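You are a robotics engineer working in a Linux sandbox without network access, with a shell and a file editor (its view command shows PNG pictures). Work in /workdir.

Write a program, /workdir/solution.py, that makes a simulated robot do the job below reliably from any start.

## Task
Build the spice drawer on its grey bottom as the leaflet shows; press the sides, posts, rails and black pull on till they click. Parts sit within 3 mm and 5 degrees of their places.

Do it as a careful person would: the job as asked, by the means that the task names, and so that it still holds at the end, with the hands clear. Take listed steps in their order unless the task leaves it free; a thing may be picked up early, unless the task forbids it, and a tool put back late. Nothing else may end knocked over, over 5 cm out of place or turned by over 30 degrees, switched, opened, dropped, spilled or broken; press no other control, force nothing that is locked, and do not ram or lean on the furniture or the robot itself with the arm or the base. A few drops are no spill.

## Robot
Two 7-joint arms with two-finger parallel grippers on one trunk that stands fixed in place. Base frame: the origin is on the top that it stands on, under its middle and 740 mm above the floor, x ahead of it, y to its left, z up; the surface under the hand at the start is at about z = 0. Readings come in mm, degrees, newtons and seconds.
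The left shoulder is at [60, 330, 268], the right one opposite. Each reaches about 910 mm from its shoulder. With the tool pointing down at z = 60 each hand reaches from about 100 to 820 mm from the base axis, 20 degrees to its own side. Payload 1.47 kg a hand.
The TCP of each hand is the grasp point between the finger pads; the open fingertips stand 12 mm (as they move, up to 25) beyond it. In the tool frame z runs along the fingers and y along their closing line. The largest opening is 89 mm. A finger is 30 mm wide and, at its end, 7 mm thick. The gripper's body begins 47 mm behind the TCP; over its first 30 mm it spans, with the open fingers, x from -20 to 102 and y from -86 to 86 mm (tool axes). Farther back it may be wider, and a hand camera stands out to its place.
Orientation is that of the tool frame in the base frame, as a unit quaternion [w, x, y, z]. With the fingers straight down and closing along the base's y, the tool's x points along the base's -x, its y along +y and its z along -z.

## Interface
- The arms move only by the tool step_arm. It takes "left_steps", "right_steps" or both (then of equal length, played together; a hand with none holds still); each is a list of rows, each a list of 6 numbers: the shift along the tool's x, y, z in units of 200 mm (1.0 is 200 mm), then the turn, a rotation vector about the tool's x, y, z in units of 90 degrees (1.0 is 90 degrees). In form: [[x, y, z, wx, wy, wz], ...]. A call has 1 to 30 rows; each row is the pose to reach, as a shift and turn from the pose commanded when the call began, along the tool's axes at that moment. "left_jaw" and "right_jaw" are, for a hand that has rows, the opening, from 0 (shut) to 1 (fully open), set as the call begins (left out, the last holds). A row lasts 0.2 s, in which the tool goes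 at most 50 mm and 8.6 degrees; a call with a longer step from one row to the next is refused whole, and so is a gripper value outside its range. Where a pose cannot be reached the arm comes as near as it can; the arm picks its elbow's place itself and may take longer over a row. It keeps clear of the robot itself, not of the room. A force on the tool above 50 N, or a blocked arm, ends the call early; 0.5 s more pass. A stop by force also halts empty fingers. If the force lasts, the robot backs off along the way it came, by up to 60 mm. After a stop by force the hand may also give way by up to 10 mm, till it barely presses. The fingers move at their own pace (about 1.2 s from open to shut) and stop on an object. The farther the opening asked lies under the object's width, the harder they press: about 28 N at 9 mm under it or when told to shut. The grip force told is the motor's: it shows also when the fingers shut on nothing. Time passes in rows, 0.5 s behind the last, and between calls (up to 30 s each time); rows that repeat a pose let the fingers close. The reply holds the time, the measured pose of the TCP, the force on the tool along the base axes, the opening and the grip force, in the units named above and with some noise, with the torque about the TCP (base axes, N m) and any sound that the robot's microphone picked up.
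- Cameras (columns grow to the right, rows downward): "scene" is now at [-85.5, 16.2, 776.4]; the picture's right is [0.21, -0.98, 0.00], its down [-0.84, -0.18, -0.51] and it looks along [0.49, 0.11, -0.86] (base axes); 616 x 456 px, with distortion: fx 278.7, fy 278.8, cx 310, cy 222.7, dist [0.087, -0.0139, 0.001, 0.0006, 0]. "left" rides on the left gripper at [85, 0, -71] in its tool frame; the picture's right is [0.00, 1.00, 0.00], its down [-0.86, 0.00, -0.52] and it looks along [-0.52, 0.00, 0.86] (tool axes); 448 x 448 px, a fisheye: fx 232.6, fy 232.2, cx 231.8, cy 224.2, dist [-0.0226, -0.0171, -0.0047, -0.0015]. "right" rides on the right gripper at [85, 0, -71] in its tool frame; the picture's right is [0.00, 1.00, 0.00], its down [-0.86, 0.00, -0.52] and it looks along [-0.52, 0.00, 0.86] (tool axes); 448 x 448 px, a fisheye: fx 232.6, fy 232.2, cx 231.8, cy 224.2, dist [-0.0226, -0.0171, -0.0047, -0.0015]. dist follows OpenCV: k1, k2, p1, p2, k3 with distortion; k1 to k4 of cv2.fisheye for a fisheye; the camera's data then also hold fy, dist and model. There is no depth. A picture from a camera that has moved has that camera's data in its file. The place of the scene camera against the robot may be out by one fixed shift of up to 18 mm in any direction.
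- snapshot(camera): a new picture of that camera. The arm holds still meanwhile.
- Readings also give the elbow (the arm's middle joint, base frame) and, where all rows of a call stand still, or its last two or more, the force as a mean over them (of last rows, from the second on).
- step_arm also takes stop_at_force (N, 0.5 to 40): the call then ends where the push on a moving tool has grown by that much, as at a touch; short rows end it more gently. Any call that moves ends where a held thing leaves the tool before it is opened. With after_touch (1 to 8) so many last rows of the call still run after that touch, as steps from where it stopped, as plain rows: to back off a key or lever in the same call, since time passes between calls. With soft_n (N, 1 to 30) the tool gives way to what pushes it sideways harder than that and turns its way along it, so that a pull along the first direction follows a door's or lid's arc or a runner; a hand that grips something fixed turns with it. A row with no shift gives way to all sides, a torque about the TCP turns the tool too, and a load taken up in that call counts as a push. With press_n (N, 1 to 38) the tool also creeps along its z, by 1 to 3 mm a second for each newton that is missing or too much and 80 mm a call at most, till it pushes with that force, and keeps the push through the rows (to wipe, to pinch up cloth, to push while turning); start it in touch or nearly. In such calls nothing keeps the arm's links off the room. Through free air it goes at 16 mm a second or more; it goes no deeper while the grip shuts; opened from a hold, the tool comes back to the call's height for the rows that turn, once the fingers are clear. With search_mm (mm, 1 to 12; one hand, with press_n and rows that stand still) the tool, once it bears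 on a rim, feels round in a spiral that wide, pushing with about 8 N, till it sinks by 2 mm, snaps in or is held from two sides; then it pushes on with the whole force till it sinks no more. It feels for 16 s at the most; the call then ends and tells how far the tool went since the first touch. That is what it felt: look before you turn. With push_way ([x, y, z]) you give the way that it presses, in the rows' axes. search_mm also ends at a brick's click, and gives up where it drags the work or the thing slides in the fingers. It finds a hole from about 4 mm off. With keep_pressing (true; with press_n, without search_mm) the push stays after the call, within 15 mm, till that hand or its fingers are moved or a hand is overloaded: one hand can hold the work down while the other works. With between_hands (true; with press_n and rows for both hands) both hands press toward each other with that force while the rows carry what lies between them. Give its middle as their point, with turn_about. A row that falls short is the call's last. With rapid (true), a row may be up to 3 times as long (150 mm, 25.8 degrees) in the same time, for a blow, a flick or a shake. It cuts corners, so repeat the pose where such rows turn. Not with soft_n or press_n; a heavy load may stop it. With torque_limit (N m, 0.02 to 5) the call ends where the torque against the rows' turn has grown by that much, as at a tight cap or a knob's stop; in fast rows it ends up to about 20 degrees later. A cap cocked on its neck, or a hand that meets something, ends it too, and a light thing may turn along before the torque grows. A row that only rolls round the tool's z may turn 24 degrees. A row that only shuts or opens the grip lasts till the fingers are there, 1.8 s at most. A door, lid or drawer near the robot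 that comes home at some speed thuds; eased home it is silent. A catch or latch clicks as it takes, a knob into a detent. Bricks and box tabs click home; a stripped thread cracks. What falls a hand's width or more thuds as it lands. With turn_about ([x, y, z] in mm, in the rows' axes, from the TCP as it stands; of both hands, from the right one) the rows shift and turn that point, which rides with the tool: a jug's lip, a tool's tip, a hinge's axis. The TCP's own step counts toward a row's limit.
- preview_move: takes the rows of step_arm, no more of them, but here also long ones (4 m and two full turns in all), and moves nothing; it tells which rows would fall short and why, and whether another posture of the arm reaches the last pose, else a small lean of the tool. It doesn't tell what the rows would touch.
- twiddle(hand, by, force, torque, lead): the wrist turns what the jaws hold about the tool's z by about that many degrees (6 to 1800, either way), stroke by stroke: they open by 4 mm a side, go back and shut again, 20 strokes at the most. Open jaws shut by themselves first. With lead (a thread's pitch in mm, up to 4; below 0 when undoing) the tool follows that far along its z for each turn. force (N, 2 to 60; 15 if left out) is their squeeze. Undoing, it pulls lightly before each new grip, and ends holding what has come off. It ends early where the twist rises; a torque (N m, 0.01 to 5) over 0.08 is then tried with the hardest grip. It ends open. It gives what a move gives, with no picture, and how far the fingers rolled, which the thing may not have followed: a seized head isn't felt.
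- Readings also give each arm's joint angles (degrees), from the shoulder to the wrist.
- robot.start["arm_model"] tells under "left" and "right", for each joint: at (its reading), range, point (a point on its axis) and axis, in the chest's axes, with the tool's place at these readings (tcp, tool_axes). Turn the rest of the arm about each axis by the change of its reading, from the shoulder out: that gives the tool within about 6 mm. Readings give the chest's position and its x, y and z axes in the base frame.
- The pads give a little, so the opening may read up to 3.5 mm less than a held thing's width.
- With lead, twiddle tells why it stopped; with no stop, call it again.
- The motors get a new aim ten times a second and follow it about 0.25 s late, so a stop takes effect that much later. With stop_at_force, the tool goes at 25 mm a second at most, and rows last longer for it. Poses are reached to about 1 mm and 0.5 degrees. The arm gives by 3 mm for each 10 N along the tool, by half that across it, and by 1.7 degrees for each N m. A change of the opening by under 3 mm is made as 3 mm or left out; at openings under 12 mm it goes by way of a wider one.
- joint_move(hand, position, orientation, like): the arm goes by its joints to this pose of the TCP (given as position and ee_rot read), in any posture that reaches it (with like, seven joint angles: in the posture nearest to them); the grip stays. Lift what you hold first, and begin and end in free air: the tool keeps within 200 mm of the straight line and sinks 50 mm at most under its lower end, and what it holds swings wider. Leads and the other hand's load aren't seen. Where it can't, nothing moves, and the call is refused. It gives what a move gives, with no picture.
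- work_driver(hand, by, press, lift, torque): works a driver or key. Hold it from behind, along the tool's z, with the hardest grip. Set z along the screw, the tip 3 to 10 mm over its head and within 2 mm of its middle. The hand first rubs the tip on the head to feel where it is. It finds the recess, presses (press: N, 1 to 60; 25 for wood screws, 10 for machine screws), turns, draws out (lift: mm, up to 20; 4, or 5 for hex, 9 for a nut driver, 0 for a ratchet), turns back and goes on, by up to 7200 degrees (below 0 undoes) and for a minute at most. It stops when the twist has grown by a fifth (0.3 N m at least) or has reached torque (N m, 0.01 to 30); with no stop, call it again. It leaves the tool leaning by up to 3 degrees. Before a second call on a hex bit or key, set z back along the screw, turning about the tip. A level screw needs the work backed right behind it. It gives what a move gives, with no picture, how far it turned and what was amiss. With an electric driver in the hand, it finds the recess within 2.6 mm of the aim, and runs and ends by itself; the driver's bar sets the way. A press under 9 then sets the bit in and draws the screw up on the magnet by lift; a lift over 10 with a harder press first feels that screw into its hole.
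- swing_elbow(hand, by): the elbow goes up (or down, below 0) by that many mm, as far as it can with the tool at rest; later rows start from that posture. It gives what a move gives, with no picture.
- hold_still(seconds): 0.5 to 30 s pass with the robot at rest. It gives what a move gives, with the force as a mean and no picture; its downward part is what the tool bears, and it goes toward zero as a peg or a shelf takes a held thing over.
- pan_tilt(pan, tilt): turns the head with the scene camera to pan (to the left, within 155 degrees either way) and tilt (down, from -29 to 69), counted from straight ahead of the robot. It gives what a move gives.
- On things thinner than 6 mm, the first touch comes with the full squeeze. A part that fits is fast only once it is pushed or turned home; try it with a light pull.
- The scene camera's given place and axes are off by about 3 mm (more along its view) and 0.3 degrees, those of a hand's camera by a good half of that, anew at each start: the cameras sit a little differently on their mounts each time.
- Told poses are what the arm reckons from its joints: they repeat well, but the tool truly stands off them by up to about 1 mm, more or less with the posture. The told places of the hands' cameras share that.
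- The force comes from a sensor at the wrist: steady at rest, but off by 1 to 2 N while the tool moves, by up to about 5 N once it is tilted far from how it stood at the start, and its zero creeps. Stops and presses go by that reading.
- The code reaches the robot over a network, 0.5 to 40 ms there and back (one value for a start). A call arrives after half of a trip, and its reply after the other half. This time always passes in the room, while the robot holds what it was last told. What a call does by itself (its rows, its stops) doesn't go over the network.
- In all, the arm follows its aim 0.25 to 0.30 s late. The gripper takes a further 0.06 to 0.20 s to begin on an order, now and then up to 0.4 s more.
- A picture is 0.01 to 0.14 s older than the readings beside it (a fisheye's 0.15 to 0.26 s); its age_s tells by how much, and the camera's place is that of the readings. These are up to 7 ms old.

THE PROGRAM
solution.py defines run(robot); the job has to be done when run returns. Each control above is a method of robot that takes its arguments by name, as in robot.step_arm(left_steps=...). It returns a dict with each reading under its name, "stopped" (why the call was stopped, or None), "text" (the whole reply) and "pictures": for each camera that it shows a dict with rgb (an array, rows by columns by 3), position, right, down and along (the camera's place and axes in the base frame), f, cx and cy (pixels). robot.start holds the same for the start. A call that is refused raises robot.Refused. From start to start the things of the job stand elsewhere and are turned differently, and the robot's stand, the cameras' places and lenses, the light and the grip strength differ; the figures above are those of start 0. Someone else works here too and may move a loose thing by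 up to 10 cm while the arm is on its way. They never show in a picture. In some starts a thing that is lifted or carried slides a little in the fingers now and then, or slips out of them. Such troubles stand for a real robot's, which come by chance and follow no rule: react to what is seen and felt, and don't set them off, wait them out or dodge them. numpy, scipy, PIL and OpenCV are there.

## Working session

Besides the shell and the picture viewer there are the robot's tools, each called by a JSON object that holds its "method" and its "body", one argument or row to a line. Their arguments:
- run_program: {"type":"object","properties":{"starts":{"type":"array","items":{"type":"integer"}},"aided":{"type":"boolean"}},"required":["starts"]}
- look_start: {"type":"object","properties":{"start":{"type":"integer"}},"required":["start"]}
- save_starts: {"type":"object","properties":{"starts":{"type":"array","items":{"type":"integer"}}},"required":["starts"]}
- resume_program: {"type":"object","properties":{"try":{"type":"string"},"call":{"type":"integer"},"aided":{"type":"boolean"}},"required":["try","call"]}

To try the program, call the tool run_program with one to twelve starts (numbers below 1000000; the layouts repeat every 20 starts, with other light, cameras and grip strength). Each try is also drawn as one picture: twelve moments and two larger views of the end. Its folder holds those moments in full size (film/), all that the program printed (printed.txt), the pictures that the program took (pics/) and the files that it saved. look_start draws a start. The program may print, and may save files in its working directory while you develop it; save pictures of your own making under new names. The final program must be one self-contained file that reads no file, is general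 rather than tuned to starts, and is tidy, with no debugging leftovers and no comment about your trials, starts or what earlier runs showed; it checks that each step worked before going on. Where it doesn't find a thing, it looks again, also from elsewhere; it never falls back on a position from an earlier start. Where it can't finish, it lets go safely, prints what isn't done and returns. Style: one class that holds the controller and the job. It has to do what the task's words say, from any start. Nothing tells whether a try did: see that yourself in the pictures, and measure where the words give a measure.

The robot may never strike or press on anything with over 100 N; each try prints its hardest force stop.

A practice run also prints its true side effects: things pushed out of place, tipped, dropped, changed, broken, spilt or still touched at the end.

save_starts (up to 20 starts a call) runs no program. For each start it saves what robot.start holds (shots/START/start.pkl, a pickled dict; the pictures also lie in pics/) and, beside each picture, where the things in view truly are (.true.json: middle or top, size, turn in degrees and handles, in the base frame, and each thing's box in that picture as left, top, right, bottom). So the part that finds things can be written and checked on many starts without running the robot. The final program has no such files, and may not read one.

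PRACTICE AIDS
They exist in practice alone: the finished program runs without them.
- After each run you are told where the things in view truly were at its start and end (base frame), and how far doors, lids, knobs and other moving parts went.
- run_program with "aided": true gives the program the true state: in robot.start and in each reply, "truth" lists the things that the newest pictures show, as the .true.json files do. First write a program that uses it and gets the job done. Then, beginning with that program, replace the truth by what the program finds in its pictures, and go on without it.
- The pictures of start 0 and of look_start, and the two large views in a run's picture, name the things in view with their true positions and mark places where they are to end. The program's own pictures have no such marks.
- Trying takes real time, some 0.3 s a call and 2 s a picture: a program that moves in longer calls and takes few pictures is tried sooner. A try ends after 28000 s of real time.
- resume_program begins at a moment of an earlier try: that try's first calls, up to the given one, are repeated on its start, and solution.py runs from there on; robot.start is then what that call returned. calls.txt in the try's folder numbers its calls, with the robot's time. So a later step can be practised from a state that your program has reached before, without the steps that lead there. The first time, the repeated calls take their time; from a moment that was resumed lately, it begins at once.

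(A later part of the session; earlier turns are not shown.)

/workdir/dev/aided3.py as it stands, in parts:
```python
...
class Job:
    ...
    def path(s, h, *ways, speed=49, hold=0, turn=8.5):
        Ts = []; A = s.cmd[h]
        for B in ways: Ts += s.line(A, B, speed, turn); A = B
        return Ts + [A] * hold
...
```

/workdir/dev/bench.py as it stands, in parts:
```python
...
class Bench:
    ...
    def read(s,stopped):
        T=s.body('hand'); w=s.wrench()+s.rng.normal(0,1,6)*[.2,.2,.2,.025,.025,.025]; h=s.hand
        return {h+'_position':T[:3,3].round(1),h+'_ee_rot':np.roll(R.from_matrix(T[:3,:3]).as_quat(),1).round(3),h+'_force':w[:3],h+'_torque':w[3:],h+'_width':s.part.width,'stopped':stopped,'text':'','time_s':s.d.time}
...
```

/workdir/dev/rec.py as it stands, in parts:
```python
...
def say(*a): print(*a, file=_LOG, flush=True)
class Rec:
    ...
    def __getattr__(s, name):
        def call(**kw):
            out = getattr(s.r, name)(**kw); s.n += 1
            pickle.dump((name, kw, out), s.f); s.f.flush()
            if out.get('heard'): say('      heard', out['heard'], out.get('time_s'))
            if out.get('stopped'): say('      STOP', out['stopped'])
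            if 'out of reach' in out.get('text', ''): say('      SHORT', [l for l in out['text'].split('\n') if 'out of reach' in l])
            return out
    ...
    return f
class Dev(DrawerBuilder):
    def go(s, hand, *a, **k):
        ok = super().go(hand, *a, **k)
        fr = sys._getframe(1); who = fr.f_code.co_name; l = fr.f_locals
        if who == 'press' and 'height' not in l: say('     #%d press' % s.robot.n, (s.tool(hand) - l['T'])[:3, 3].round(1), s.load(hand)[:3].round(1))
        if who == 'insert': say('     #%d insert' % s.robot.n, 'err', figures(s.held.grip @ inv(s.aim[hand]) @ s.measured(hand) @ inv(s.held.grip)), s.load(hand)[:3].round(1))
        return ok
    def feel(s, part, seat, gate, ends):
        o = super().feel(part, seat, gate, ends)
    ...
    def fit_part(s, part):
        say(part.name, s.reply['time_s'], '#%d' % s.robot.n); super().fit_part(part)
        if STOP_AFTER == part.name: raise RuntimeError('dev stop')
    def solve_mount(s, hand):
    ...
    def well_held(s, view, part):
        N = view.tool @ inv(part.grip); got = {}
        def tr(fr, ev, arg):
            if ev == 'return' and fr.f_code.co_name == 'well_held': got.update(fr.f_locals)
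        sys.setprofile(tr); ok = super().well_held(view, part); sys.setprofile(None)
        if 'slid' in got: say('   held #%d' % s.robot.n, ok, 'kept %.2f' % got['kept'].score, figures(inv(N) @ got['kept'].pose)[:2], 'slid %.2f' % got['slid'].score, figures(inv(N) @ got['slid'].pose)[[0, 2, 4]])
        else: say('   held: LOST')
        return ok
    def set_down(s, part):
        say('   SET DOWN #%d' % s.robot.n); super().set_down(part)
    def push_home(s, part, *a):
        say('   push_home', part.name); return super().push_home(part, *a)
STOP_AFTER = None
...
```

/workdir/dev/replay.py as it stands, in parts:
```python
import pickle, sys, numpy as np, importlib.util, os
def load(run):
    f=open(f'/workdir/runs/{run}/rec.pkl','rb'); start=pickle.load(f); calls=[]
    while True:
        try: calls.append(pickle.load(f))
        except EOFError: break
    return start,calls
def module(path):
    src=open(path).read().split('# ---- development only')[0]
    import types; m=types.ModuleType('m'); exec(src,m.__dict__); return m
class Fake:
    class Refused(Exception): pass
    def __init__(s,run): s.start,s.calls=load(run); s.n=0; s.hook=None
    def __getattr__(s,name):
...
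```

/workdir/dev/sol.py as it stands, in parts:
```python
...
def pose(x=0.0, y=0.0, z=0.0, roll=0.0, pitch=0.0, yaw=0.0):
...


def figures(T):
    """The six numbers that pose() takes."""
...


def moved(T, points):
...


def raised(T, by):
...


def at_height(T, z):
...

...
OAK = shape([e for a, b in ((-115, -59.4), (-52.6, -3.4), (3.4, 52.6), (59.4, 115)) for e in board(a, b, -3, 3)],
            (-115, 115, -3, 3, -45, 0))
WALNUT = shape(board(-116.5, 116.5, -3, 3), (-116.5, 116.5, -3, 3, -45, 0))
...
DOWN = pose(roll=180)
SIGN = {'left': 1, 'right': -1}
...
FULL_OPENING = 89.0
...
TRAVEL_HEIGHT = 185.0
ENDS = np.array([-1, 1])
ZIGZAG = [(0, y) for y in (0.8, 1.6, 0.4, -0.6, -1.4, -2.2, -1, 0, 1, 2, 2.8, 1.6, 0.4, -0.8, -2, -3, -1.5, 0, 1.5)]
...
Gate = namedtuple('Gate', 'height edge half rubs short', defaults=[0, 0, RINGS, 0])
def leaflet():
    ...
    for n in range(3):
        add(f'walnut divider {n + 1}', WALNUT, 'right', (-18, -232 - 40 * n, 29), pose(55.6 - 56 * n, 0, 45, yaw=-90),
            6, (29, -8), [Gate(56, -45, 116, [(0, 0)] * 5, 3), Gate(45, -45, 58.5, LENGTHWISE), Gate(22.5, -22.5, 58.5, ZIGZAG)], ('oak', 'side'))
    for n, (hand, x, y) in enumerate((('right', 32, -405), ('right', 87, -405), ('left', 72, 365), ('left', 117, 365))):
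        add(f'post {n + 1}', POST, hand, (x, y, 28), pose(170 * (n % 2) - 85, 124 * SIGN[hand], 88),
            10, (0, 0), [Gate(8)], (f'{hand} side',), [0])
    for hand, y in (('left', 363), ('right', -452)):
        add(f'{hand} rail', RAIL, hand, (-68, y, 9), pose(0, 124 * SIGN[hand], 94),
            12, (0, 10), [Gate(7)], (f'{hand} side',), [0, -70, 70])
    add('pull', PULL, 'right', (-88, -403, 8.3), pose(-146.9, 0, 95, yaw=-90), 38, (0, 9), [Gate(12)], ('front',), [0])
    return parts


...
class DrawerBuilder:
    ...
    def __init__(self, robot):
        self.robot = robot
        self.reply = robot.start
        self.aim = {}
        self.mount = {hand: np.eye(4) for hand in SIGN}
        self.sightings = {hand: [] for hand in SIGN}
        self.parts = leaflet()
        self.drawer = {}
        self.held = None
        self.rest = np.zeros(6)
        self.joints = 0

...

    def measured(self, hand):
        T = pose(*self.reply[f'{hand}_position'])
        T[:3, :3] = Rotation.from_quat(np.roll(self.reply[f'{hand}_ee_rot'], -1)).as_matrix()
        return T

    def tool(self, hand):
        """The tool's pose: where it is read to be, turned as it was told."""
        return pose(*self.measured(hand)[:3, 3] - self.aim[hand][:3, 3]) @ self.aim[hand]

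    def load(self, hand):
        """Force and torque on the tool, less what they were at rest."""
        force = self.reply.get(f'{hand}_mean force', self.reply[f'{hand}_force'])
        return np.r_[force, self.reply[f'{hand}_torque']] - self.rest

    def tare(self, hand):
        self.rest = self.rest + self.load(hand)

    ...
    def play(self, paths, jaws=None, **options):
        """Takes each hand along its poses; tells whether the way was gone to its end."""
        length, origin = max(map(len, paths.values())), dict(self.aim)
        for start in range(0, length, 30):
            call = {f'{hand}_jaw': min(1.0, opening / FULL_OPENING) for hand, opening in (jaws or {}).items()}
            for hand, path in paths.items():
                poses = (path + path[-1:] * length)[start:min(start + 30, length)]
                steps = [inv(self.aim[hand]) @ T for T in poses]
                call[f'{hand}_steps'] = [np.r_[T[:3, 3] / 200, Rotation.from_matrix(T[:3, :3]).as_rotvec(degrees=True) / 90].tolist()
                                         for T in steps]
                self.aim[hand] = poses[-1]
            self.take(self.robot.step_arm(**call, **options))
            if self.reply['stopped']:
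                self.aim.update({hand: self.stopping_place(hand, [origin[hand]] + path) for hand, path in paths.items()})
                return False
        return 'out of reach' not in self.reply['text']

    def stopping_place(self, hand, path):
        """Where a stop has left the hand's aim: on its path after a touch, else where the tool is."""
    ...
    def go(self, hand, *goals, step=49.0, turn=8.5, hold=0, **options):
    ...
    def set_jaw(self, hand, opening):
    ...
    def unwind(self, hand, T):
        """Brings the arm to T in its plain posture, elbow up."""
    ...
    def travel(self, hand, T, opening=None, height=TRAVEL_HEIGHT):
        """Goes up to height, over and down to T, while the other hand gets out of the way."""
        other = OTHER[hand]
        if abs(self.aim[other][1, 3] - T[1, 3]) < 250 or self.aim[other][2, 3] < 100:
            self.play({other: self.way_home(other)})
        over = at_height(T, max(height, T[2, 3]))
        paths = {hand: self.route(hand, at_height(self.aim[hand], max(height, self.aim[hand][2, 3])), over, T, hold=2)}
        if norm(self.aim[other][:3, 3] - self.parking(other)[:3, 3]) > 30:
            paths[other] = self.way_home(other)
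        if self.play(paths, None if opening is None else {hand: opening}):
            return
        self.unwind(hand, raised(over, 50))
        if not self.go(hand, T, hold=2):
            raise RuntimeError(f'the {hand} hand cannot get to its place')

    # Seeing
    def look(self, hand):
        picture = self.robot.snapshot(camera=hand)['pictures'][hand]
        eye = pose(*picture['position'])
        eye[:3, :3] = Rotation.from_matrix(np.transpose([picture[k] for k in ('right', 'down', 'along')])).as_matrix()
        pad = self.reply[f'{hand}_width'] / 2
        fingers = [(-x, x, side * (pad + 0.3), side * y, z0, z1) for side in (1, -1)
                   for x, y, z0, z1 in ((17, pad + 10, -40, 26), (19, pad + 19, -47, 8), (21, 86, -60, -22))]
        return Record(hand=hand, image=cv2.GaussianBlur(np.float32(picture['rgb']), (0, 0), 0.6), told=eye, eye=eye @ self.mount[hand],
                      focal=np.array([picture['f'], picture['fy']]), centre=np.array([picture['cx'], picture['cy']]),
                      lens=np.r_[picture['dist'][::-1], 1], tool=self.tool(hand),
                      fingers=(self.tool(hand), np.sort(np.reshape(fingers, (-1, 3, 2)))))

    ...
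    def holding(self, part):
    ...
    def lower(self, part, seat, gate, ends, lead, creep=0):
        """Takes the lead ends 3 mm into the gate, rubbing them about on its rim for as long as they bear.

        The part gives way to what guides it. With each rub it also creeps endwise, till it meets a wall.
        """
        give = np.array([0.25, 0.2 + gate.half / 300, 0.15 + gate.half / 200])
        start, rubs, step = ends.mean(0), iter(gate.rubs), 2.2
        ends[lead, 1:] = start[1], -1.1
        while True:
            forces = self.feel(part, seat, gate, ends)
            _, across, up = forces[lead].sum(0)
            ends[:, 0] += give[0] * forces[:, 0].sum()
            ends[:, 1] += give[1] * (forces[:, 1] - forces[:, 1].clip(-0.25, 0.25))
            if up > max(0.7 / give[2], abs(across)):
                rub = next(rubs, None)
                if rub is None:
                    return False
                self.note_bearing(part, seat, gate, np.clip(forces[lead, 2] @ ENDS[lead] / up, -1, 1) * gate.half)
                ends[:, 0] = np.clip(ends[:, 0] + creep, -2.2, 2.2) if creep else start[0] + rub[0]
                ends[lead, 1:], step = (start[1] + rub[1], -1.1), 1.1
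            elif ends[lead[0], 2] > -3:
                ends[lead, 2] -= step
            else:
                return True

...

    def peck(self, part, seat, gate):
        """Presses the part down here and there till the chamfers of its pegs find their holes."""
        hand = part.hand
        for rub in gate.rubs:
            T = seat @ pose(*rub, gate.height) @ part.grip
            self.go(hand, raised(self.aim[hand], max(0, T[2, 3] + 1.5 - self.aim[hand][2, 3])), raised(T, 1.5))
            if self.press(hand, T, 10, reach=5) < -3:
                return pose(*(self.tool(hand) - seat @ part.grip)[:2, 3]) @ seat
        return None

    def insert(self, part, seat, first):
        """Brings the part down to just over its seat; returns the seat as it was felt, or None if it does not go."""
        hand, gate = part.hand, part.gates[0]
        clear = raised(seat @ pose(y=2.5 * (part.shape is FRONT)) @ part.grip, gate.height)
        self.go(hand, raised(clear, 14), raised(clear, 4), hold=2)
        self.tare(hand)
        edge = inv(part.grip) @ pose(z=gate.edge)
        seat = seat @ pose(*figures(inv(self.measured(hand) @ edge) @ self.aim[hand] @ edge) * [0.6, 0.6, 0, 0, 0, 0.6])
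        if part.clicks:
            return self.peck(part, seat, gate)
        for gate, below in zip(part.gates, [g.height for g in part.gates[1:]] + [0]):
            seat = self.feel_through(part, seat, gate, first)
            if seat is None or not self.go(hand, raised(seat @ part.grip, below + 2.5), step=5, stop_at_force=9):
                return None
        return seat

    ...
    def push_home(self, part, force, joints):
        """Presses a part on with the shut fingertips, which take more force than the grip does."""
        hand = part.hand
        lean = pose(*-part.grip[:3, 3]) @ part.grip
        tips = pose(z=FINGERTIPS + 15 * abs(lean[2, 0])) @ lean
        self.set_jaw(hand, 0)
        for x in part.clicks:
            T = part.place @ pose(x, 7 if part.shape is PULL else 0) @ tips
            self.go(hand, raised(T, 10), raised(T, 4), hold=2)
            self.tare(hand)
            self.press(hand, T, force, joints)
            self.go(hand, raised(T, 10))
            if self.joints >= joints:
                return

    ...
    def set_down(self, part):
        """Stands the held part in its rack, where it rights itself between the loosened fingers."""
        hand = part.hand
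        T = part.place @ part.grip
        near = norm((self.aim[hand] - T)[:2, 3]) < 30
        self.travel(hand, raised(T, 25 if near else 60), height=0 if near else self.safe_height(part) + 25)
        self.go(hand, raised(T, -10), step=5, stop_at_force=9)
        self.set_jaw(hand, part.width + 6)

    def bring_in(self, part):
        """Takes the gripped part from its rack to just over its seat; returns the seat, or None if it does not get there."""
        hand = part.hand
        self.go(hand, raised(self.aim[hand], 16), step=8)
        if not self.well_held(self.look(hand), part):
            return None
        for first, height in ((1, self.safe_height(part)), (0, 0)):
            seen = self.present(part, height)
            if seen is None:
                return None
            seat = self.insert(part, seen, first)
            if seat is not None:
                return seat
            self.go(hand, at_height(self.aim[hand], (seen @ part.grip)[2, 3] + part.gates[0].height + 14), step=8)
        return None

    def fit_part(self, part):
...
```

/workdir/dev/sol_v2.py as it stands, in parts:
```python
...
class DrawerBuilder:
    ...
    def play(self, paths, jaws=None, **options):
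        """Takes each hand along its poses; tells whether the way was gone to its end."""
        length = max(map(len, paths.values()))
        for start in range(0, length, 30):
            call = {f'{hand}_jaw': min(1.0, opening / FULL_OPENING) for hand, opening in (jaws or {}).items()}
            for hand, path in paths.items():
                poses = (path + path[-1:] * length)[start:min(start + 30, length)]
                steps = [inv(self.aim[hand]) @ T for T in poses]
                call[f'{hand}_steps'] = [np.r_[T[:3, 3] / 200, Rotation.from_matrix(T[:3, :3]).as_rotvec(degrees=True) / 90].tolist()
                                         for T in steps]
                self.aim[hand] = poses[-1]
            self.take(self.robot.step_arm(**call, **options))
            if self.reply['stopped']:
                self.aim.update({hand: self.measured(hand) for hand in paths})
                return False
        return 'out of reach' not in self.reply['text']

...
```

View /workdir/v/a.png

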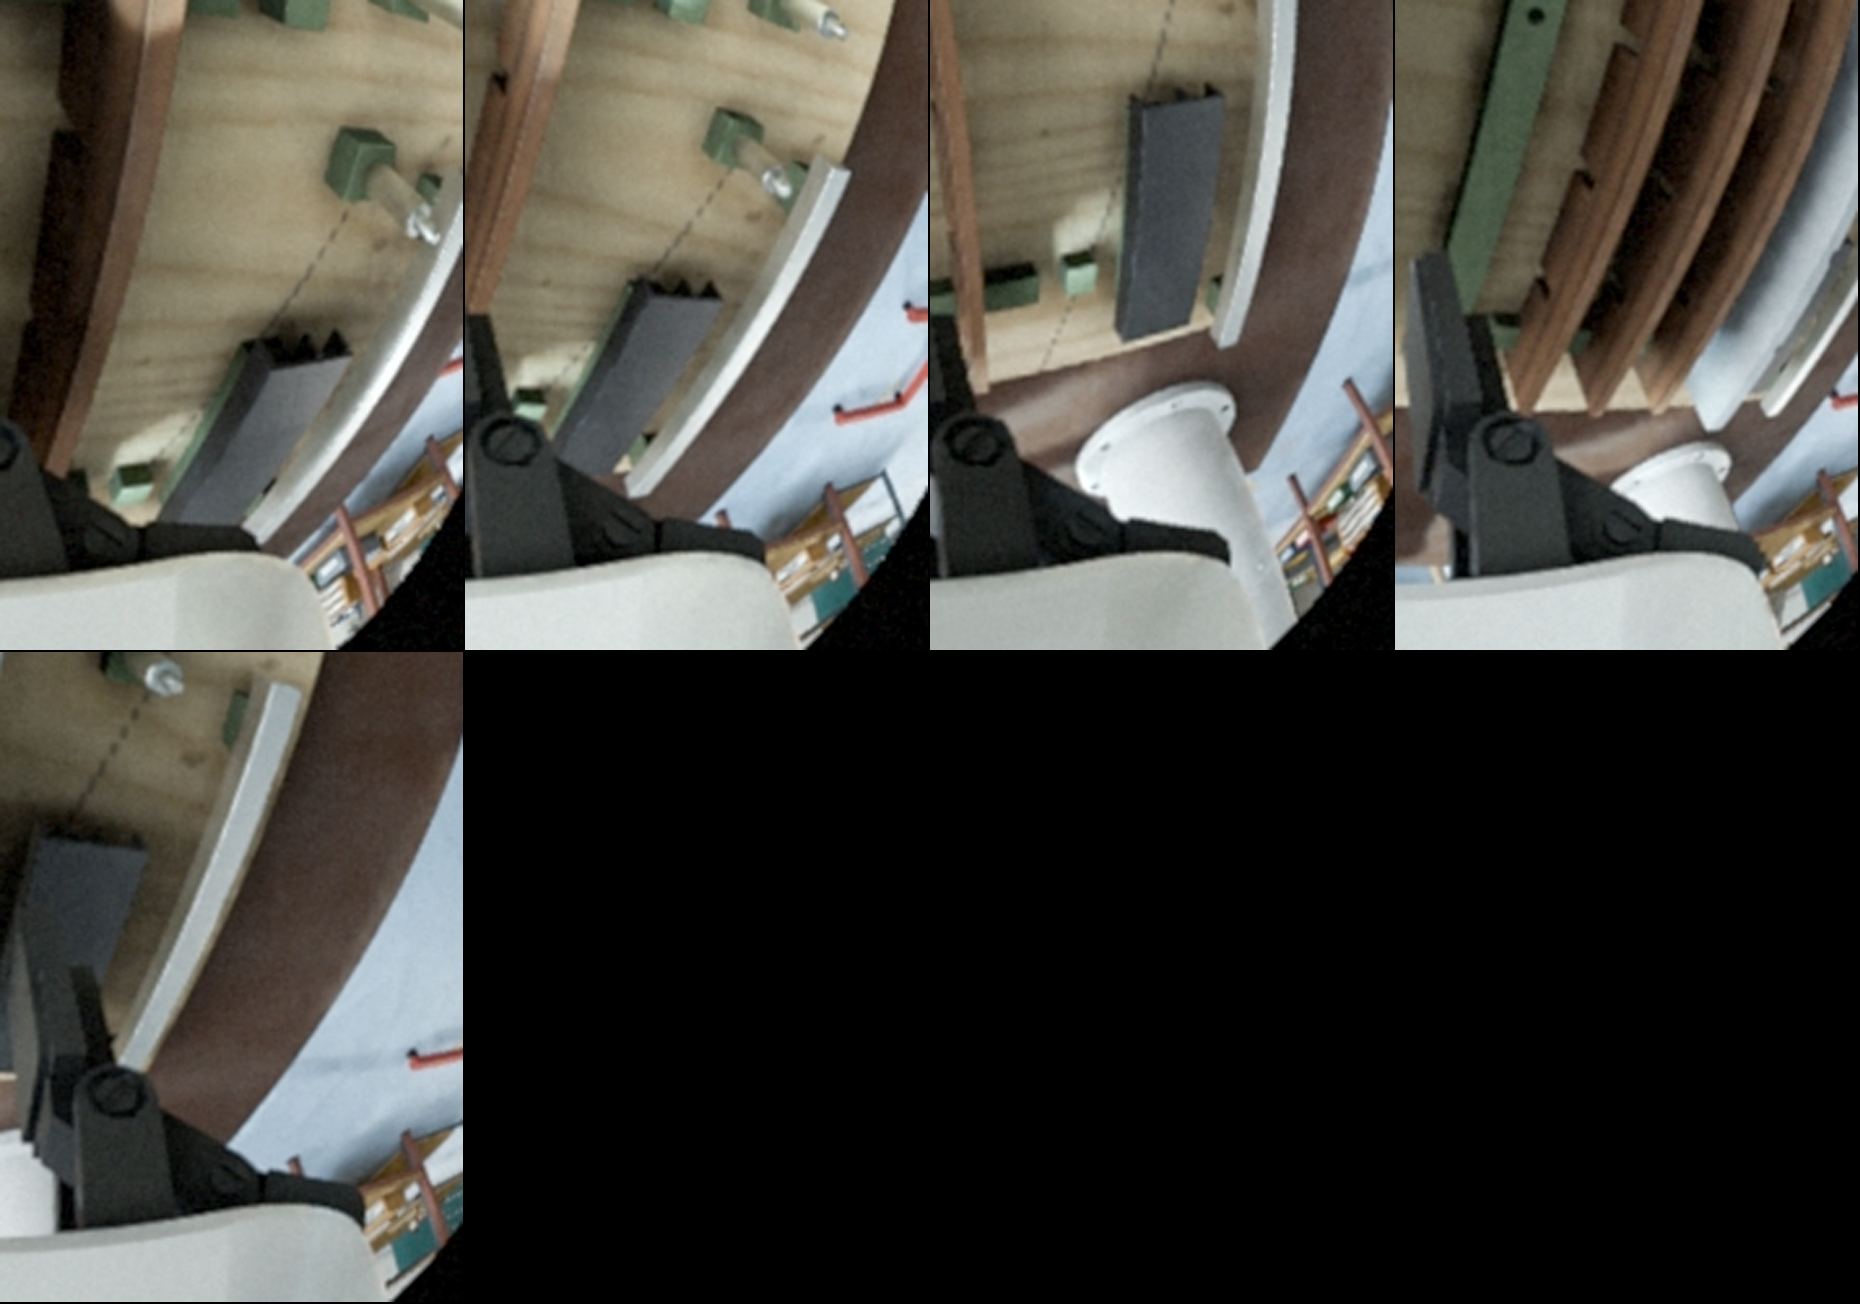

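```bash
cd /workdir; cp dev/sol.py dev/sol_v3.py; python - <<'E'
import sys; sys.path.insert(0,'dev')
from replay import *
s,c=load('017_start23')
p=c[343][2]['pictures']['right']; print({k:v for k,v in p.items() if k!='rgb'}); print(c[343][2]['right_ee_rot'], c[343][2]['right_position']); print([k for k in c[342][2]])
E
python - <<'E'
import re
s=open('/workdir/dev/sol.py').read()
def rep(a,b,n=1):
    global s
    assert s.count(a)==n,(a,s.count(a)); s=s.replace(a,b)
rep("self.rest = np.zeros(6)","self.rest = dict.fromkeys(SIGN, 0)")
rep('''    def tool(self, hand):
        """The tool's pose: where it is read to be, turned as it was told."""
        return pose(*self.measured(hand)[:3, 3] - self.aim[hand][:3, 3]) @ self.aim[hand]

''','''    def settle(self, hand):
        """With the tool at rest in free air: takes its aim to be where it is, but for half of a small miss."""
        miss = figures(inv(self.aim[hand]) @ self.tool(hand))
        self.aim[hand] = self.aim[hand] @ pose(*miss - miss.clip(-USUAL_MISS, USUAL_MISS) / 2)

''')
s=s.replace('self.measured(','self.tool(').replace('def measured(','def tool(')
rep("ENDS = np","USUAL_MISS = np.array([0.6, 0.6, 0.6, 0.3, 0.3, 0.3])\nENDS = np")
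rep("self.reply[f'{hand}_torque']] - self.rest","self.reply[f'{hand}_torque']] - self.rest[hand]")
rep("self.rest = self.rest + self.load(hand)","self.rest[hand] = self.rest[hand] + self.load(hand)")
rep("length, origin = max(map(len, paths.values())), dict(self.aim)","length = max(map(len, paths.values()))")
rep("self.aim.update({hand: self.stopping_place(hand, [origin[hand]] + path) for hand, path in paths.items()})","self.aim.update({hand: self.tool(hand) for hand in paths})")
s=re.sub(r'    def stopping_place.*?\n\n','',s,1,flags=re.S)
rep('''        if self.play(paths, None if opening is None else {hand: opening}):
            return
        self.unwind(hand, raised(over, 50))
        if not self.go(hand, T, hold=2):
            raise RuntimeError(f'the {hand} hand cannot get to its place')
''','''        if not self.play(paths, None if opening is None else {hand: opening}):
            if self.held and not self.holding(self.held):
                return
            self.unwind(hand, raised(over, 50))
            if not self.go(hand, T, hold=2):
                raise RuntimeError(f'the {hand} hand cannot get to its place')
        self.settle(hand)
''')
rep("12, (0, 10), [Gate(7)]","12, (0, 4), [Gate(7)]")
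rep("38, (0, 9), [Gate(12)]","38, (0, 4), [Gate(12)]")
rep("                ends[:, 0] = np.clip(ends[:, 0] + creep, -2.2, 2.2) if creep else start[0] + rub[0]\n",
    "                ends[:, 0] = start[0] + rub[0] if rub[0] else np.clip(ends[:, 0] + creep, -3, 3)\n")
rep('''    def peck(self, part, seat, gate):''','''    def peck(self, part, seat, gate, count):''')
rep("for rub in gate.rubs:\n            T = seat","for rub in gate.rubs[:count]:\n            T = seat")
rep('''        self.go(hand, raised(clear, 14), raised(clear, 4), hold=2)
        self.tare(hand)
        edge = inv(part.grip) @ pose(z=gate.edge)
        seat = seat @ pose(*figures(inv(self.tool(hand) @ edge) @ self.aim[hand] @ edge) * [0.6, 0.6, 0, 0, 0, 0.6])
        if part.clicks:
            return self.peck(part, seat, gate)
''','''        self.go(hand, raised(clear, 20), hold=2)
        self.settle(hand)
        if not self.go(hand, raised(clear, 4), step=4, hold=2, stop_at_force=5):
            return None
        self.settle(hand)
        self.tare(hand)
        if part.clicks:
            return self.peck(part, seat, gate, 7 if first else None)
''')
rep('''        self.set_jaw(hand, part.width + 6)
''','''        self.set_jaw(hand, part.width + 6)
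        self.settle(hand)
''')
rep('''            self.go(hand, raised(T, 10), raised(T, 4), hold=2)
            self.tare(hand)''','''            self.go(hand, raised(T, 10), raised(T, 4), hold=2)
            self.settle(hand)
            self.tare(hand)''')
rep('''            self.go(hand, at_height(self.aim[hand], (seen @ part.grip)[2, 3] + part.gates[0].height + 14), step=8)''',
'''            self.go(hand, at_height(self.aim[hand], (seen @ part.grip)[2, 3] + part.gates[0].height + 24), step=8)''')
open('/workdir/dev/sol.py','w').write(s)
s=open('/workdir/dev/rec.py').read()
s=s.replace('s.measured(','s.tool(')
rep('''        else: say('   held: LOST')
''','''        else: say('   held: LOST')
        if s.robot.truth:
            t = min(s.robot.truth, key=lambda t: norm(np.array(t['centre']) - N[:3, 3] + (0, 0, 20)))
            say('   TRUE', t['name'], moved(inv(N), np.array(t['centre'], float)).round(1), 'tilt', t.get('tilt'), 'size', t['size'], 'z', t.get('foot_top_z'))
        if 'slid' not in got and s.robot.truth: raise Lost
''')
rep('''            if out.get('heard')''','''            if out.get('truth'): s.truth = out['truth']
            if out.get('heard')''')
rep("s.n = 0\n","s.n = 0; s.truth = None\n")
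rep('''super().fit_part(part)
''','''
        try: super().fit_part(part)
        except Lost:
            say('LOST', part.name, '#%d' % s.robot.n); h = part.hand; s.held = None; p = s.tool(h)[:3, 3]
            for dx, dy in ((0, 0), (-40, 90 * SIGN[h])):
                s.travel(h, pose(330 + dx, p[1] + dy, 230) @ DOWN, FULL_OPENING); s.look(h)
                say('   survey #%d' % s.robot.n, [(t['name'], t['centre'], t['yaw'], t['tilt']) for t in s.robot.truth if t['name'].split()[-1] in part.name and (part.shape not in (OAK, WALNUT) or t['name'][:3] == part.name[:3])])
''')
rep("class Dev(","class Lost(Exception): pass\nclass Dev(")
open('/workdir/dev/rec.py','w').write(s)
E
cat dev/sol.py dev/rec.py > solution.py; python -c "import ast;ast.parse(open('/workdir/solution.py').read())"; grep -n "say(part.name" -A3 dev/rec.py
```

```text
{'position': array([ 465.9, -152.6,  138.5]), 'right': array([-0.0067, -1.    ,  0.0012]), 'down': array([-0.8564,  0.0064,  0.5162]), 'along': array([-0.5162,  0.0024, -0.8564]), 'f': 232.6, 'cx': 231.8, 'cy': 224.2, 'fy': 232.2, 'dist': array([-0.0226, -0.0171, -0.0047, -0.0015]), 'model': 'fisheye', 'age_s': 0.223}
42:        say(part.name, s.reply['time_s'], '#%d' % s.robot.n); 
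43-        try: super().fit_part(part)
44-        except Lost:
45-            say('LOST', part.name, '#%d' % s.robot.n); h = part.hand; s.held = None; p = s.tool(h)[:3, 3]
Traceback (most recent call last):
  File "<stdin>", line 4, in <module>
KeyError: 'right_ee_rot'
<stdin>:23: DeprecationWarning: 'count' is passed as positional argument
```

{"method": "run_program", "body": {
  "starts": [24,28,32,33,37,40],
  "aided": true
}}

```text
start 24: the program ran to its end; ended at 1081 s after 901 calls; force stops 0; side effects: none; picture: runs/018_start24/film.png
truly, at the start (base frame, mm): drawer back middle [355.0, -332.0, 43.0], turned 0.0 degrees; oak drawer front middle [355.0, 449.0, 71.0], turned -180.0 degrees; oak divider middle [355.0, 252.0, 38.0], turned 0.0 degrees; oak divider middle [355.0, 292.0, 38.0], turned 0.0 degrees; oak divider middle [355.0, 332.0, 38.0], turned 0.0 degrees; walnut divider middle [355.0, -212.0, 38.0], turned 0.0 degrees; walnut divider middle [355.0, -252.0, 38.0], turned 0.0 degrees; walnut divider middle [355.0, -292.0, 38.0], turned 0.0 degrees; left drawer side middle [355.0, 210.0, 50.0], turned -90.0 degrees; right drawer side middle [355.0, -170.0, 50.0], turned -90.0 degrees; rail post middle [445.0, 385.0, 39.0], turned -90.0 degrees; rail post middle [490.0, 385.0, 39.0], turned -90.0 degrees; rail post middle [405.0, -385.0, 39.0], turned -90.0 degrees; rail post middle [460.0, -385.0, 39.0], turned -90.0 degrees; gallery rail middle [305.0, 383.0, 34.0], turned -90.0 degrees; gallery rail middle [305.0, -432.0, 34.0], turned -90.0 degrees
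truly, at the end (base frame, mm): drawer back middle [492.0, 20.0, 59.0], turned -90.0 degrees; oak drawer front middle [243.0, 20.0, 74.0], turned -90.0 degrees; oak divider middle [374.0, -39.0, 54.0], turned 0.0 degrees; oak divider middle [374.0, 20.0, 54.0], turned 0.0 degrees; oak divider middle [374.0, 78.0, 54.0], turned 0.0 degrees; walnut divider middle [430.0, 20.0, 54.0], turned -90.0 degrees; walnut divider middle [373.0, 20.0, 54.0], turned -90.0 degrees; walnut divider middle [317.0, 20.0, 54.0], turned -90.0 degrees; left drawer side middle [374.0, 144.0, 54.0], turned -90.0 degrees; right drawer side middle [374.0, -104.0, 54.0], turned -90.0 degrees; rail post middle [289.0, 144.0, 99.0], turned -78.0 degrees; rail post middle [289.0, -104.0, 99.0], turned -90.0 degrees; rail post middle [459.0, -104.0, 99.0], turned -90.0 degrees; gallery rail middle [374.0, 144.0, 118.0], turned -90.0 degrees; gallery rail middle [374.0, -104.0, 118.0], turned -90.0 degrees; edge pull middle [227.0, 20.0, 119.0], turned -90.0 degrees
left side: in
right side: in
back: in
front: in
oak divider 1: in
oak divider 2: in
oak divider 3: in
walnut divider 1: in
walnut divider 2: in
walnut divider 3: in
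post 1: in
post 2: in
post 3: in
post 4: in
left rail: in
right rail: in
Stopped: the pull does not sit right.
Not done: pull

start 28: the program ran to its end; ended at 237 s after 186 calls; force stops 1, the hardest at 72 N; side effects: spice bottom was dropped, not set down; spice side left was dropped, not set down; spice back was dropped, not set down; spice side right was dropped, not set down; picture: runs/018_start28/film.png
truly, at the start (base frame, mm): drawer back middle [305.0, -182.0, 43.0], turned 0.0 degrees; oak drawer front middle [305.0, 599.0, 71.0], turned 180.0 degrees; oak divider middle [305.0, 402.0, 38.0], turned 0.0 degrees; oak divider middle [305.0, 442.0, 38.0], turned 0.0 degrees; oak divider middle [305.0, 482.0, 38.0], turned 0.0 degrees; walnut divider middle [305.0, -62.0, 38.0], turned 0.0 degrees; walnut divider middle [305.0, -102.0, 38.0], turned 0.0 degrees; walnut divider middle [305.0, -142.0, 38.0], turned 0.0 degrees; left drawer side middle [305.0, 360.0, 50.0], turned -90.0 degrees; right drawer side middle [305.0, -20.0, 50.0], turned -90.0 degrees; rail post middle [395.0, 535.0, 39.0], turned -90.0 degrees; rail post middle [440.0, 535.0, 39.0], turned -90.0 degrees; rail post middle [355.0, -235.0, 39.0], turned -90.0 degrees; rail post middle [410.0, -235.0, 39.0], turned -90.0 degrees; gallery rail middle [255.0, 533.0, 34.0], turned -90.0 degrees; gallery rail middle [255.0, -282.0, 34.0], turned -90.0 degrees
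truly, at the end (base frame, mm): drawer back middle [464.0, -406.0, 9.0], turned -54.0 degrees; oak drawer front middle [305.0, 598.0, 71.0], turned -180.0 degrees; oak divider middle [305.0, 401.0, 38.0], turned 0.0 degrees; oak divider middle [305.0, 443.0, 38.0], turned 0.0 degrees; oak divider middle [306.0, 481.0, 38.0], turned 0.0 degrees; walnut divider middle [305.0, -62.0, 38.0], turned 0.0 degrees; walnut divider middle [305.0, -102.0, 38.0], turned 0.0 degrees; walnut divider middle [305.0, -142.0, 38.0], turned 0.0 degrees; left drawer side middle [559.0, 378.0, 23.0], turned 140.0 degrees; right drawer side middle [450.0, 460.0, 55.0], turned -1.0 degrees; rail post middle [458.0, 481.0, 20.0], turned -107.0 degrees; rail post middle [440.0, 535.0, 39.0], turned -85.0 degrees; rail post middle [355.0, -235.0, 39.0], turned -90.0 degrees; rail post middle [410.0, -235.0, 39.0], turned -90.0 degrees; gallery rail middle [255.0, 533.0, 34.0], turned -90.0 degrees; gallery rail middle [255.0, -282.0, 34.0], turned -90.0 degrees
left side: in
right side: in
Stopped: the back does not sit right.
Not done: back, front, oak divider 1, oak divider 2, oak divider 3, walnut divider 1, walnut divider 2, walnut divider 3, post 1, post 2, post 3, post 4, left rail, right rail, pull

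start 32: the program ran to its end; ended at 401 s after 325 calls; force stops 0; side effects: none; picture: runs/018_start32/film.png
truly, at the start (base frame, mm): drawer back middle [305.0, -132.0, 43.0], turned 0.0 degrees; oak drawer front middle [305.0, 649.0, 71.0], turned 180.0 degrees; oak divider middle [305.0, 452.0, 38.0], turned 0.0 degrees; oak divider middle [305.0, 492.0, 38.0], turned 0.0 degrees; oak divider middle [305.0, 532.0, 38.0], turned 0.0 degrees; walnut divider middle [305.0, -12.0, 38.0], turned 0.0 degrees; walnut divider middle [305.0, -52.0, 38.0], turned 0.0 degrees; walnut divider middle [305.0, -92.0, 38.0], turned 0.0 degrees; left drawer side middle [305.0, 410.0, 50.0], turned -90.0 degrees; right drawer side middle [305.0, 30.0, 50.0], turned -90.0 degrees; rail post middle [395.0, 585.0, 39.0], turned -90.0 degrees; rail post middle [440.0, 585.0, 39.0], turned -90.0 degrees; rail post middle [355.0, -185.0, 39.0], turned -90.0 degrees; rail post middle [410.0, -185.0, 39.0], turned -90.0 degrees; gallery rail middle [255.0, 583.0, 34.0], turned -90.0 degrees; gallery rail middle [255.0, -232.0, 34.0], turned -90.0 degrees
truly, at the end (base frame, mm): drawer back middle [441.0, 219.0, 59.0], turned -90.0 degrees; oak drawer front middle [192.0, 220.0, 74.0], turned -90.0 degrees; oak divider middle [323.0, 161.0, 54.0], turned 0.0 degrees; oak divider middle [323.0, 220.0, 54.0], turned 0.0 degrees; oak divider middle [323.0, 278.0, 54.0], turned 0.0 degrees; walnut divider middle [379.0, 219.0, 54.0], turned -90.0 degrees; walnut divider middle [323.0, 220.0, 54.0], turned -90.0 degrees; walnut divider middle [304.0, -92.0, 38.0], turned 0.0 degrees; left drawer side middle [323.0, 344.0, 54.0], turned -90.0 degrees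; right drawer side middle [323.0, 96.0, 54.0], turned -90.0 degrees; rail post middle [395.0, 585.0, 39.0], turned -90.0 degrees; rail post middle [440.0, 585.0, 39.0], turned -90.0 degrees; rail post middle [355.0, -185.0, 39.0], turned -90.0 degrees; rail post middle [410.0, -185.0, 39.0], turned -90.0 degrees; gallery rail middle [255.0, 583.0, 34.0], turned -90.0 degrees; gallery rail middle [255.0, -232.0, 34.0], turned -90.0 degrees
left side: in
right side: in
back: in
front: in
oak divider 1: in
oak divider 2: in
oak divider 3: in
walnut divider 1: in
walnut divider 2: in
Stopped: the walnut divider 3 does not go in.
Not done: walnut divider 3, post 1, post 2, post 3, post 4, left rail, right rail, pull

start 33: the program ran to its end; ended at 272 s after 203 calls; force stops 0; side effects: none; picture: runs/018_start33/film.png
truly, at the start (base frame, mm): drawer back middle [305.0, -332.0, 43.0], turned 0.0 degrees; oak drawer front middle [305.0, 449.0, 71.0], turned 180.0 degrees; oak divider middle [305.0, 252.0, 38.0], turned 0.0 degrees; oak divider middle [305.0, 292.0, 38.0], turned 0.0 degrees; oak divider middle [305.0, 332.0, 38.0], turned 0.0 degrees; walnut divider middle [305.0, -212.0, 38.0], turned 0.0 degrees; walnut divider middle [305.0, -252.0, 38.0], turned 0.0 degrees; walnut divider middle [305.0, -292.0, 38.0], turned 0.0 degrees; left drawer side middle [305.0, 210.0, 50.0], turned -90.0 degrees; right drawer side middle [305.0, -170.0, 50.0], turned -90.0 degrees; rail post middle [395.0, 385.0, 39.0], turned -90.0 degrees; rail post middle [440.0, 385.0, 39.0], turned -90.0 degrees; rail post middle [355.0, -385.0, 39.0], turned -90.0 degrees; rail post middle [410.0, -385.0, 39.0], turned -90.0 degrees; gallery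 rail middle [255.0, 383.0, 34.0], turned -90.0 degrees; gallery rail middle [255.0, -432.0, 34.0], turned -90.0 degrees
truly, at the end (base frame, mm): drawer back middle [441.0, 20.0, 59.0], turned -90.0 degrees; oak drawer front middle [192.0, 20.0, 74.0], turned -90.0 degrees; oak divider middle [305.0, 252.0, 38.0], turned 0.0 degrees; oak divider middle [305.0, 292.0, 38.0], turned 0.0 degrees; oak divider middle [305.0, 332.0, 38.0], turned 0.0 degrees; walnut divider middle [305.0, -212.0, 38.0], turned 0.0 degrees; walnut divider middle [305.0, -252.0, 38.0], turned 0.0 degrees; walnut divider middle [305.0, -292.0, 38.0], turned 0.0 degrees; left drawer side middle [323.0, 144.0, 54.0], turned -90.0 degrees; right drawer side middle [323.0, -104.0, 54.0], turned -90.0 degrees; rail post middle [395.0, 385.0, 39.0], turned -90.0 degrees; rail post middle [440.0, 385.0, 39.0], turned -90.0 degrees; rail post middle [355.0, -385.0, 39.0], turned -90.0 degrees; rail post middle [410.0, -385.0, 39.0], turned -90.0 degrees; gallery rail middle [255.0, 383.0, 34.0], turned -90.0 degrees; gallery rail middle [255.0, -432.0, 34.0], turned -90.0 degrees
left side: in
right side: in
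back: in
Stopped: the front does not sit right.
Not done: front, oak divider 1, oak divider 2, oak divider 3, walnut divider 1, walnut divider 2, walnut divider 3, post 1, post 2, post 3, post 4, left rail, right rail, pull

start 37: the program crashed; ended at 75 s after 56 calls; force stops 0; side effects: none; picture: runs/018_start37/film.png
truly, at the start (base frame, mm): drawer back middle [305.0, -282.0, 43.0], turned 0.0 degrees; oak drawer front middle [305.0, 499.0, 71.0], turned 180.0 degrees; oak divider middle [305.0, 302.0, 38.0], turned 0.0 degrees; oak divider middle [305.0, 342.0, 38.0], turned 0.0 degrees; oak divider middle [305.0, 382.0, 38.0], turned 0.0 degrees; walnut divider middle [305.0, -162.0, 38.0], turned 0.0 degrees; walnut divider middle [305.0, -202.0, 38.0], turned 0.0 degrees; walnut divider middle [305.0, -242.0, 38.0], turned 0.0 degrees; left drawer side middle [305.0, 260.0, 50.0], turned -90.0 degrees; right drawer side middle [305.0, -120.0, 50.0], turned -90.0 degrees; rail post middle [395.0, 435.0, 39.0], turned -90.0 degrees; rail post middle [440.0, 435.0, 39.0], turned -90.0 degrees; rail post middle [355.0, -335.0, 39.0], turned -90.0 degrees; rail post middle [410.0, -335.0, 39.0], turned -90.0 degrees; gallery rail middle [255.0, 433.0, 34.0], turned -90.0 degrees; gallery rail middle [255.0, -382.0, 34.0], turned -90.0 degrees
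truly, at the end (base frame, mm): drawer back middle [305.0, -282.0, 43.0], turned 0.0 degrees; oak drawer front middle [305.0, 499.0, 71.0], turned 180.0 degrees; oak divider middle [305.0, 302.0, 38.0], turned 0.0 degrees; oak divider middle [305.0, 342.0, 38.0], turned 0.0 degrees; oak divider middle [305.0, 382.0, 38.0], turned 0.0 degrees; walnut divider middle [305.0, -202.0, 38.0], turned 0.0 degrees; walnut divider middle [305.0, -242.0, 38.0], turned 0.0 degrees; left drawer side middle [323.0, 194.0, 54.0], turned -90.0 degrees; right drawer side middle [307.0, -143.0, 50.0], turned -90.0 degrees; rail post middle [395.0, 435.0, 39.0], turned -90.0 degrees; rail post middle [440.0, 435.0, 39.0], turned -90.0 degrees; rail post middle [355.0, -335.0, 39.0], turned -90.0 degrees; rail post middle [410.0, -335.0, 39.0], turned -90.0 degrees; gallery rail middle [255.0, 433.0, 34.0], turned -90.0 degrees; gallery rail middle [255.0, -382.0, 34.0], turned -90.0 degrees; edge pull middle [235.0, -333.0, 32.0], turned 0.0 degrees
left side: in
Traceback (most recent call last):
  File "solution.py", line 823, in fit_part
    try: super().fit_part(part)
         ~~~~~~~~~~~~~~~~^^^^^^
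  File "solution.py", line 740, in fit_part
    seat = self.bring_in(part) if self.grip(part) else None
           ~~~~~~~~~~~~~^^^^^^
  File "solution.py", line 723, in bring_in
    seen = self.present(part, height)
  File "solution.py", line 550, in present
    if not self.well_held(view, part):
           ~~~~~~~~~~~~~~^^^^^^^^^^^^
  File "solution.py", line 844, in well_held
    if 'slid' not in got and s.robot.truth: raise Lost
                                            ^^^^^^^^^^
<run_path>.Lost

During handling of the above exception, another exception occurred:

Traceback (most recent call last):
  File "solution.py", line 852, in run
    Dev(Rec(robot)).run()
    ~~~~~~~~~~~~~~~~~~~^^
  File "solution.py", line 768, in run
    self.build()
    ~~~~~~~~~~^^
  File "solution.py", line 764, in build
    self.fit_part(part)
    ~~~~~~~~~~~~~^^^^^^
  File "solution.py", line 828, in fit_part
    say('   survey #%d' % s.robot.n, [(t['name'], t['centre'], t['yaw'], t['tilt']) for t in s.robot.truth if t['name'].split()[-1] in part.name and (part.shape not in (OAK, WALNUT) or t['name'][:3] == part.name[:3])])
                                                                                                                                                      ^^^^^^^^^^^^^^^^^^^^^^^^^^^^^^^
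ValueError: operands could not be broadcast together with shapes (52,7,3) (78,7,3)

start 40: the program ran to its end; ended at 809 s after 687 calls; force stops 0; side effects: none; picture: runs/018_start40/film.png
truly, at the start (base frame, mm): drawer back middle [355.0, -232.0, 43.0], turned 0.0 degrees; oak drawer front middle [355.0, 549.0, 71.0], turned 180.0 degrees; oak divider middle [355.0, 352.0, 38.0], turned 0.0 degrees; oak divider middle [355.0, 392.0, 38.0], turned 0.0 degrees; oak divider middle [355.0, 432.0, 38.0], turned 0.0 degrees; walnut divider middle [355.0, -112.0, 38.0], turned 0.0 degrees; walnut divider middle [355.0, -152.0, 38.0], turned 0.0 degrees; walnut divider middle [355.0, -192.0, 38.0], turned 0.0 degrees; left drawer side middle [355.0, 310.0, 50.0], turned -90.0 degrees; right drawer side middle [355.0, -70.0, 50.0], turned -90.0 degrees; rail post middle [445.0, 485.0, 39.0], turned -90.0 degrees; rail post middle [490.0, 485.0, 39.0], turned -90.0 degrees; rail post middle [405.0, -285.0, 39.0], turned -90.0 degrees; rail post middle [460.0, -285.0, 39.0], turned -90.0 degrees; gallery rail middle [305.0, 483.0, 34.0], turned -90.0 degrees; gallery rail middle [305.0, -332.0, 34.0], turned -90.0 degrees
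truly, at the end (base frame, mm): drawer back middle [492.0, 120.0, 59.0], turned -90.0 degrees; oak drawer front middle [242.0, 120.0, 74.0], turned -90.0 degrees; oak divider middle [373.0, 62.0, 54.0], turned 0.0 degrees; oak divider middle [373.0, 120.0, 54.0], turned 0.0 degrees; oak divider middle [373.0, 179.0, 54.0], turned 0.0 degrees; walnut divider middle [430.0, 120.0, 54.0], turned -90.0 degrees; walnut divider middle [374.0, 121.0, 54.0], turned -90.0 degrees; walnut divider middle [317.0, 121.0, 54.0], turned -90.0 degrees; left drawer side middle [373.0, 244.0, 54.0], turned -90.0 degrees; right drawer side middle [373.0, -4.0, 54.0], turned -90.0 degrees; rail post middle [288.0, 244.0, 99.0], turned -91.0 degrees; rail post middle [288.0, -4.0, 99.0], turned -89.0 degrees; rail post middle [458.0, -4.0, 99.0], turned -89.0 degrees; gallery rail middle [373.0, 244.0, 118.0], turned -90.0 degrees; gallery rail middle [373.0, -4.0, 118.0], turned -90.0 degrees; edge pull middle [285.0, -283.0, 32.0], turned 0.0 degrees
left side: in
right side: in
back: in
front: in
oak divider 1: in
oak divider 2: in
oak divider 3: in
walnut divider 1: in
walnut divider 2: in
walnut divider 3: in
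post 1: in
post 2: in
post 3: in
post 4: in
left rail: in
right rail: in
Stopped: the pull does not go in.
Not done: pull
```

```bash
cd /workdir; for d in runs/018*; do echo $d $(stat -c '%y' $d/solution.py | cut -c12-19) $(stat -c '%y' $d/calls.txt | cut -c12-19) $(tail -1 $d/calls.txt); done; cat > dev/lg.sh <<'E'
#!/bin/bash
# dev/lg.sh RUN FROM [TO]
sed -n "/^$2/,/^${3:-zzz}/p" /workdir/runs/$1/dev.txt | sed -E 's/ +/ /g; s/\[ /[/g; s/ \]/]/g; s/-0\. /0 /g; s/ 0\. / 0 /g; s/; the commanded.*//; s/np.float64//g' | cut -c1-170
E
chmod +x dev/lg.sh; dev/lg.sh 018_start28 "right side" | grep -v -E "fit see|mount" | cut -c1-140| tail -75
```

```text
runs/018_start24 21:34:43 00:00:00 901 1081.3 s step_arm
runs/018_start28 21:34:43 00:00:00 186 237.2 s step_arm
runs/018_start32 21:35:02 00:00:00 325 401.2 s step_arm
runs/018_start33 21:34:40 00:00:00 203 272.1 s step_arm
runs/018_start37 21:35:00 00:00:00 56 74.5 s snapshot
runs/018_start40 21:34:43 00:00:00 687 808.5 s step_arm
 felt [0. 0.52 0 0. 0 -0.19] grip [0.45 0 -10.45 0 -0.35 0.]
 #90 press [0.1 -0.1 -0.6] [-0.1 -0.7 2.1]
 #91 press [-0.2 0 -0.6] [0.5 -0.8 4.1]
 push_home right side
 #97 press [-0.7 0.8 0.4] [-1.2 0.1 3.8]
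 heard snap 127.4
 #98 press [-0.6 0.7 0.4] [-2.8 -0.5 11.6]
 #99 press [-0.6 0.7 0.3] [-2.5 -1.4 20.]
 heard pop 129.5
 push_home left side
 #106 press [0.2 0.2 -0.4] [-1.4 0.3 3.5]
 #107 press [0.2 0.2 -0.4] [-0.5 1.3 10.6]
 #108 press [0.2 0.2 -0.4] [-1. 0.3 16.3]
 #109 press [0.2 0.2 -0.5] [-3.8 2.5 25.7]
 #110 press [0.2 0.2 -0.5] [-2.9 1.4 28.9]
 #111 press [0.2 0.2 -0.5] [-4.2 1.5 31.5]
 push_home right side
 #118 press [0.3 0.7 0.] [-0.9 -1. 3.7]
 heard pop 157.8
 STOP stopped in row 3 (right hand): the force on the tool passed its limit at 72 N (the readings are from after the stop)
 #119 press [0.3 0.6 0.] [0.2 0.1 -0.8]
 heard thud, thud, thud 158.6
 push_home left side
 #125 press [-0.5 0.4 -1.7] [-0.3 0.1 -0.2]
 #126 press [-0.6 0.2 -4.] [0. -0.2 0.1]
 #127 press [-0.4 0.3 -6.1] [-0.1 -0.2 0.1]
 #128 press [-0.3 0.4 -8.4] [0.1 0 -0.2]
 #129 press [-0.1 0.5 -9.7] [0. -0.3 -0.4]
 #130 press [0 0.3 -12.3] [0. 0 -0.2]
 #131 press [-0.3 0.1 -14.5] [-0.2 -0.2 -0.]
 #132 press [-0.2 -0.3 -16.5] [-0.1 -0.1 0.1]
 #133 press [-0.9 0.1 -19.1] [-0.2 -0.2 -0.2]
 #134 press [-0.1 -0.1 -20.2] [0.2 -0.1 -0.]
 #135 press [0.2 -0.1 -22.4] [0.1 -0.2 -0.2]
 #136 press [0.5 0.1 -24.6] [0. -0.3 0.2]
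 #137 press [-0.7 0.5 -27.1] [-0.1 0 0.2]
 #138 press [-0.2 0.3 -29.3] [0.1 -0.1 -0.2]
 #139 press [0 0.2 -31.2] [0.1 0.2 0.1]
 #140 press [-0.3 0.6 -33.4] [0. -0.1 0.2]
 #141 press [-0.5 0.5 -35.6] [0.2 0 -0.2]
 push_home right side
 #147 press [0. -0.2 -1.9] [-0.1 0.2 -0.2]
 #148 press [-0.5 -0.5 -3.7] [-0.5 0 -0.2]
 #149 press [0. -0.2 -6.2] [-0.6 0.2 -0.2]
 #150 press [-0.1 -0.2 -7.7] [-0.5 -0.2 0.]
 #151 press [0.5 0 -10.1] [-0.1 0.1 -0.2]
 #152 press [0.6 -0.2 -12.] [-0.4 0.3 -0.2]
 #153 press [0.6 -0.2 -14.2] [-0.4 0.3 -0.1]
 #154 press [0.2 -0.4 -16.5] [-0.2 0.1 0.2]
 #155 press [0.2 -0.4 -18.4] [-0.3 0 0.]
 #156 press [0.7 -0.4 -20.5] [-0.3 0 0.1]
 #157 press [0.3 -0.4 -22.8] [0.1 0 -0.1]
 #158 press [0.6 -0.2 -25.3] [-0.3 0.4 0.1]
 #159 press [-0.2 -0.7 -27.7] [-0.3 -0.2 0.3]
 #160 press [-0.1 -0.6 -29.] [-0.1 0.2 -0.1]
 #161 press [0.1 0.1 -31.1] [-0.2 -0.1 0.2]
 #162 press [0. -0.1 -33.8] [0.1 -0.1 0.1]
 #163 press [-0.3 0.1 -36.1] [-0.5 0.3 0.3]
 push_home left side
 #169 press [-0.4 0.3 -2.1] [0.4 0.1 -0.]
 #170 press [0 0 -3.6] [0.4 0.1 0.2]
 #171 press [-0.3 0.1 -6.] [0.5 -0.3 0.1]
 #172 press [0.4 0.3 -8.3] [0.2 -0.3 0.3]
 #173 press [-0.2 -0.5 -10.5] [0.4 -0.3 0.1]
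 #174 press [-0.5 -0.4 -12.8] [0.4 0.1 -0.]
 #175 press [0.1 -0.3 -14.] [0.2 0.2 0.5]
 #176 press [-0.3 -0.5 -16.7] [0.3 -0.2 0.3]
 #177 press [-0.2 -0.5 -19.] [0.4 0 0.2]
 #178 press [0.1 -0.2 -21.7] [0.3 -0.3 0.1]
 #179 press [0.4 -0.3 -23.7] [0.1 0 0.1]
 #180 press [-0.2 -0.1 -26.1] [0.2 0.2 -0.]
 #181 press [-0.3 -0.2 -27.] [0.2 -0.2 0.2]
 #182 press [0.4 -0.2 -29.7] [0. 0 0.3]
 #183 press [0 0 -32.] [0.4 0 -0.2]
 #184 press [0.3 -0.2 -34.6] [0.1 -0.3 -0.1]
```

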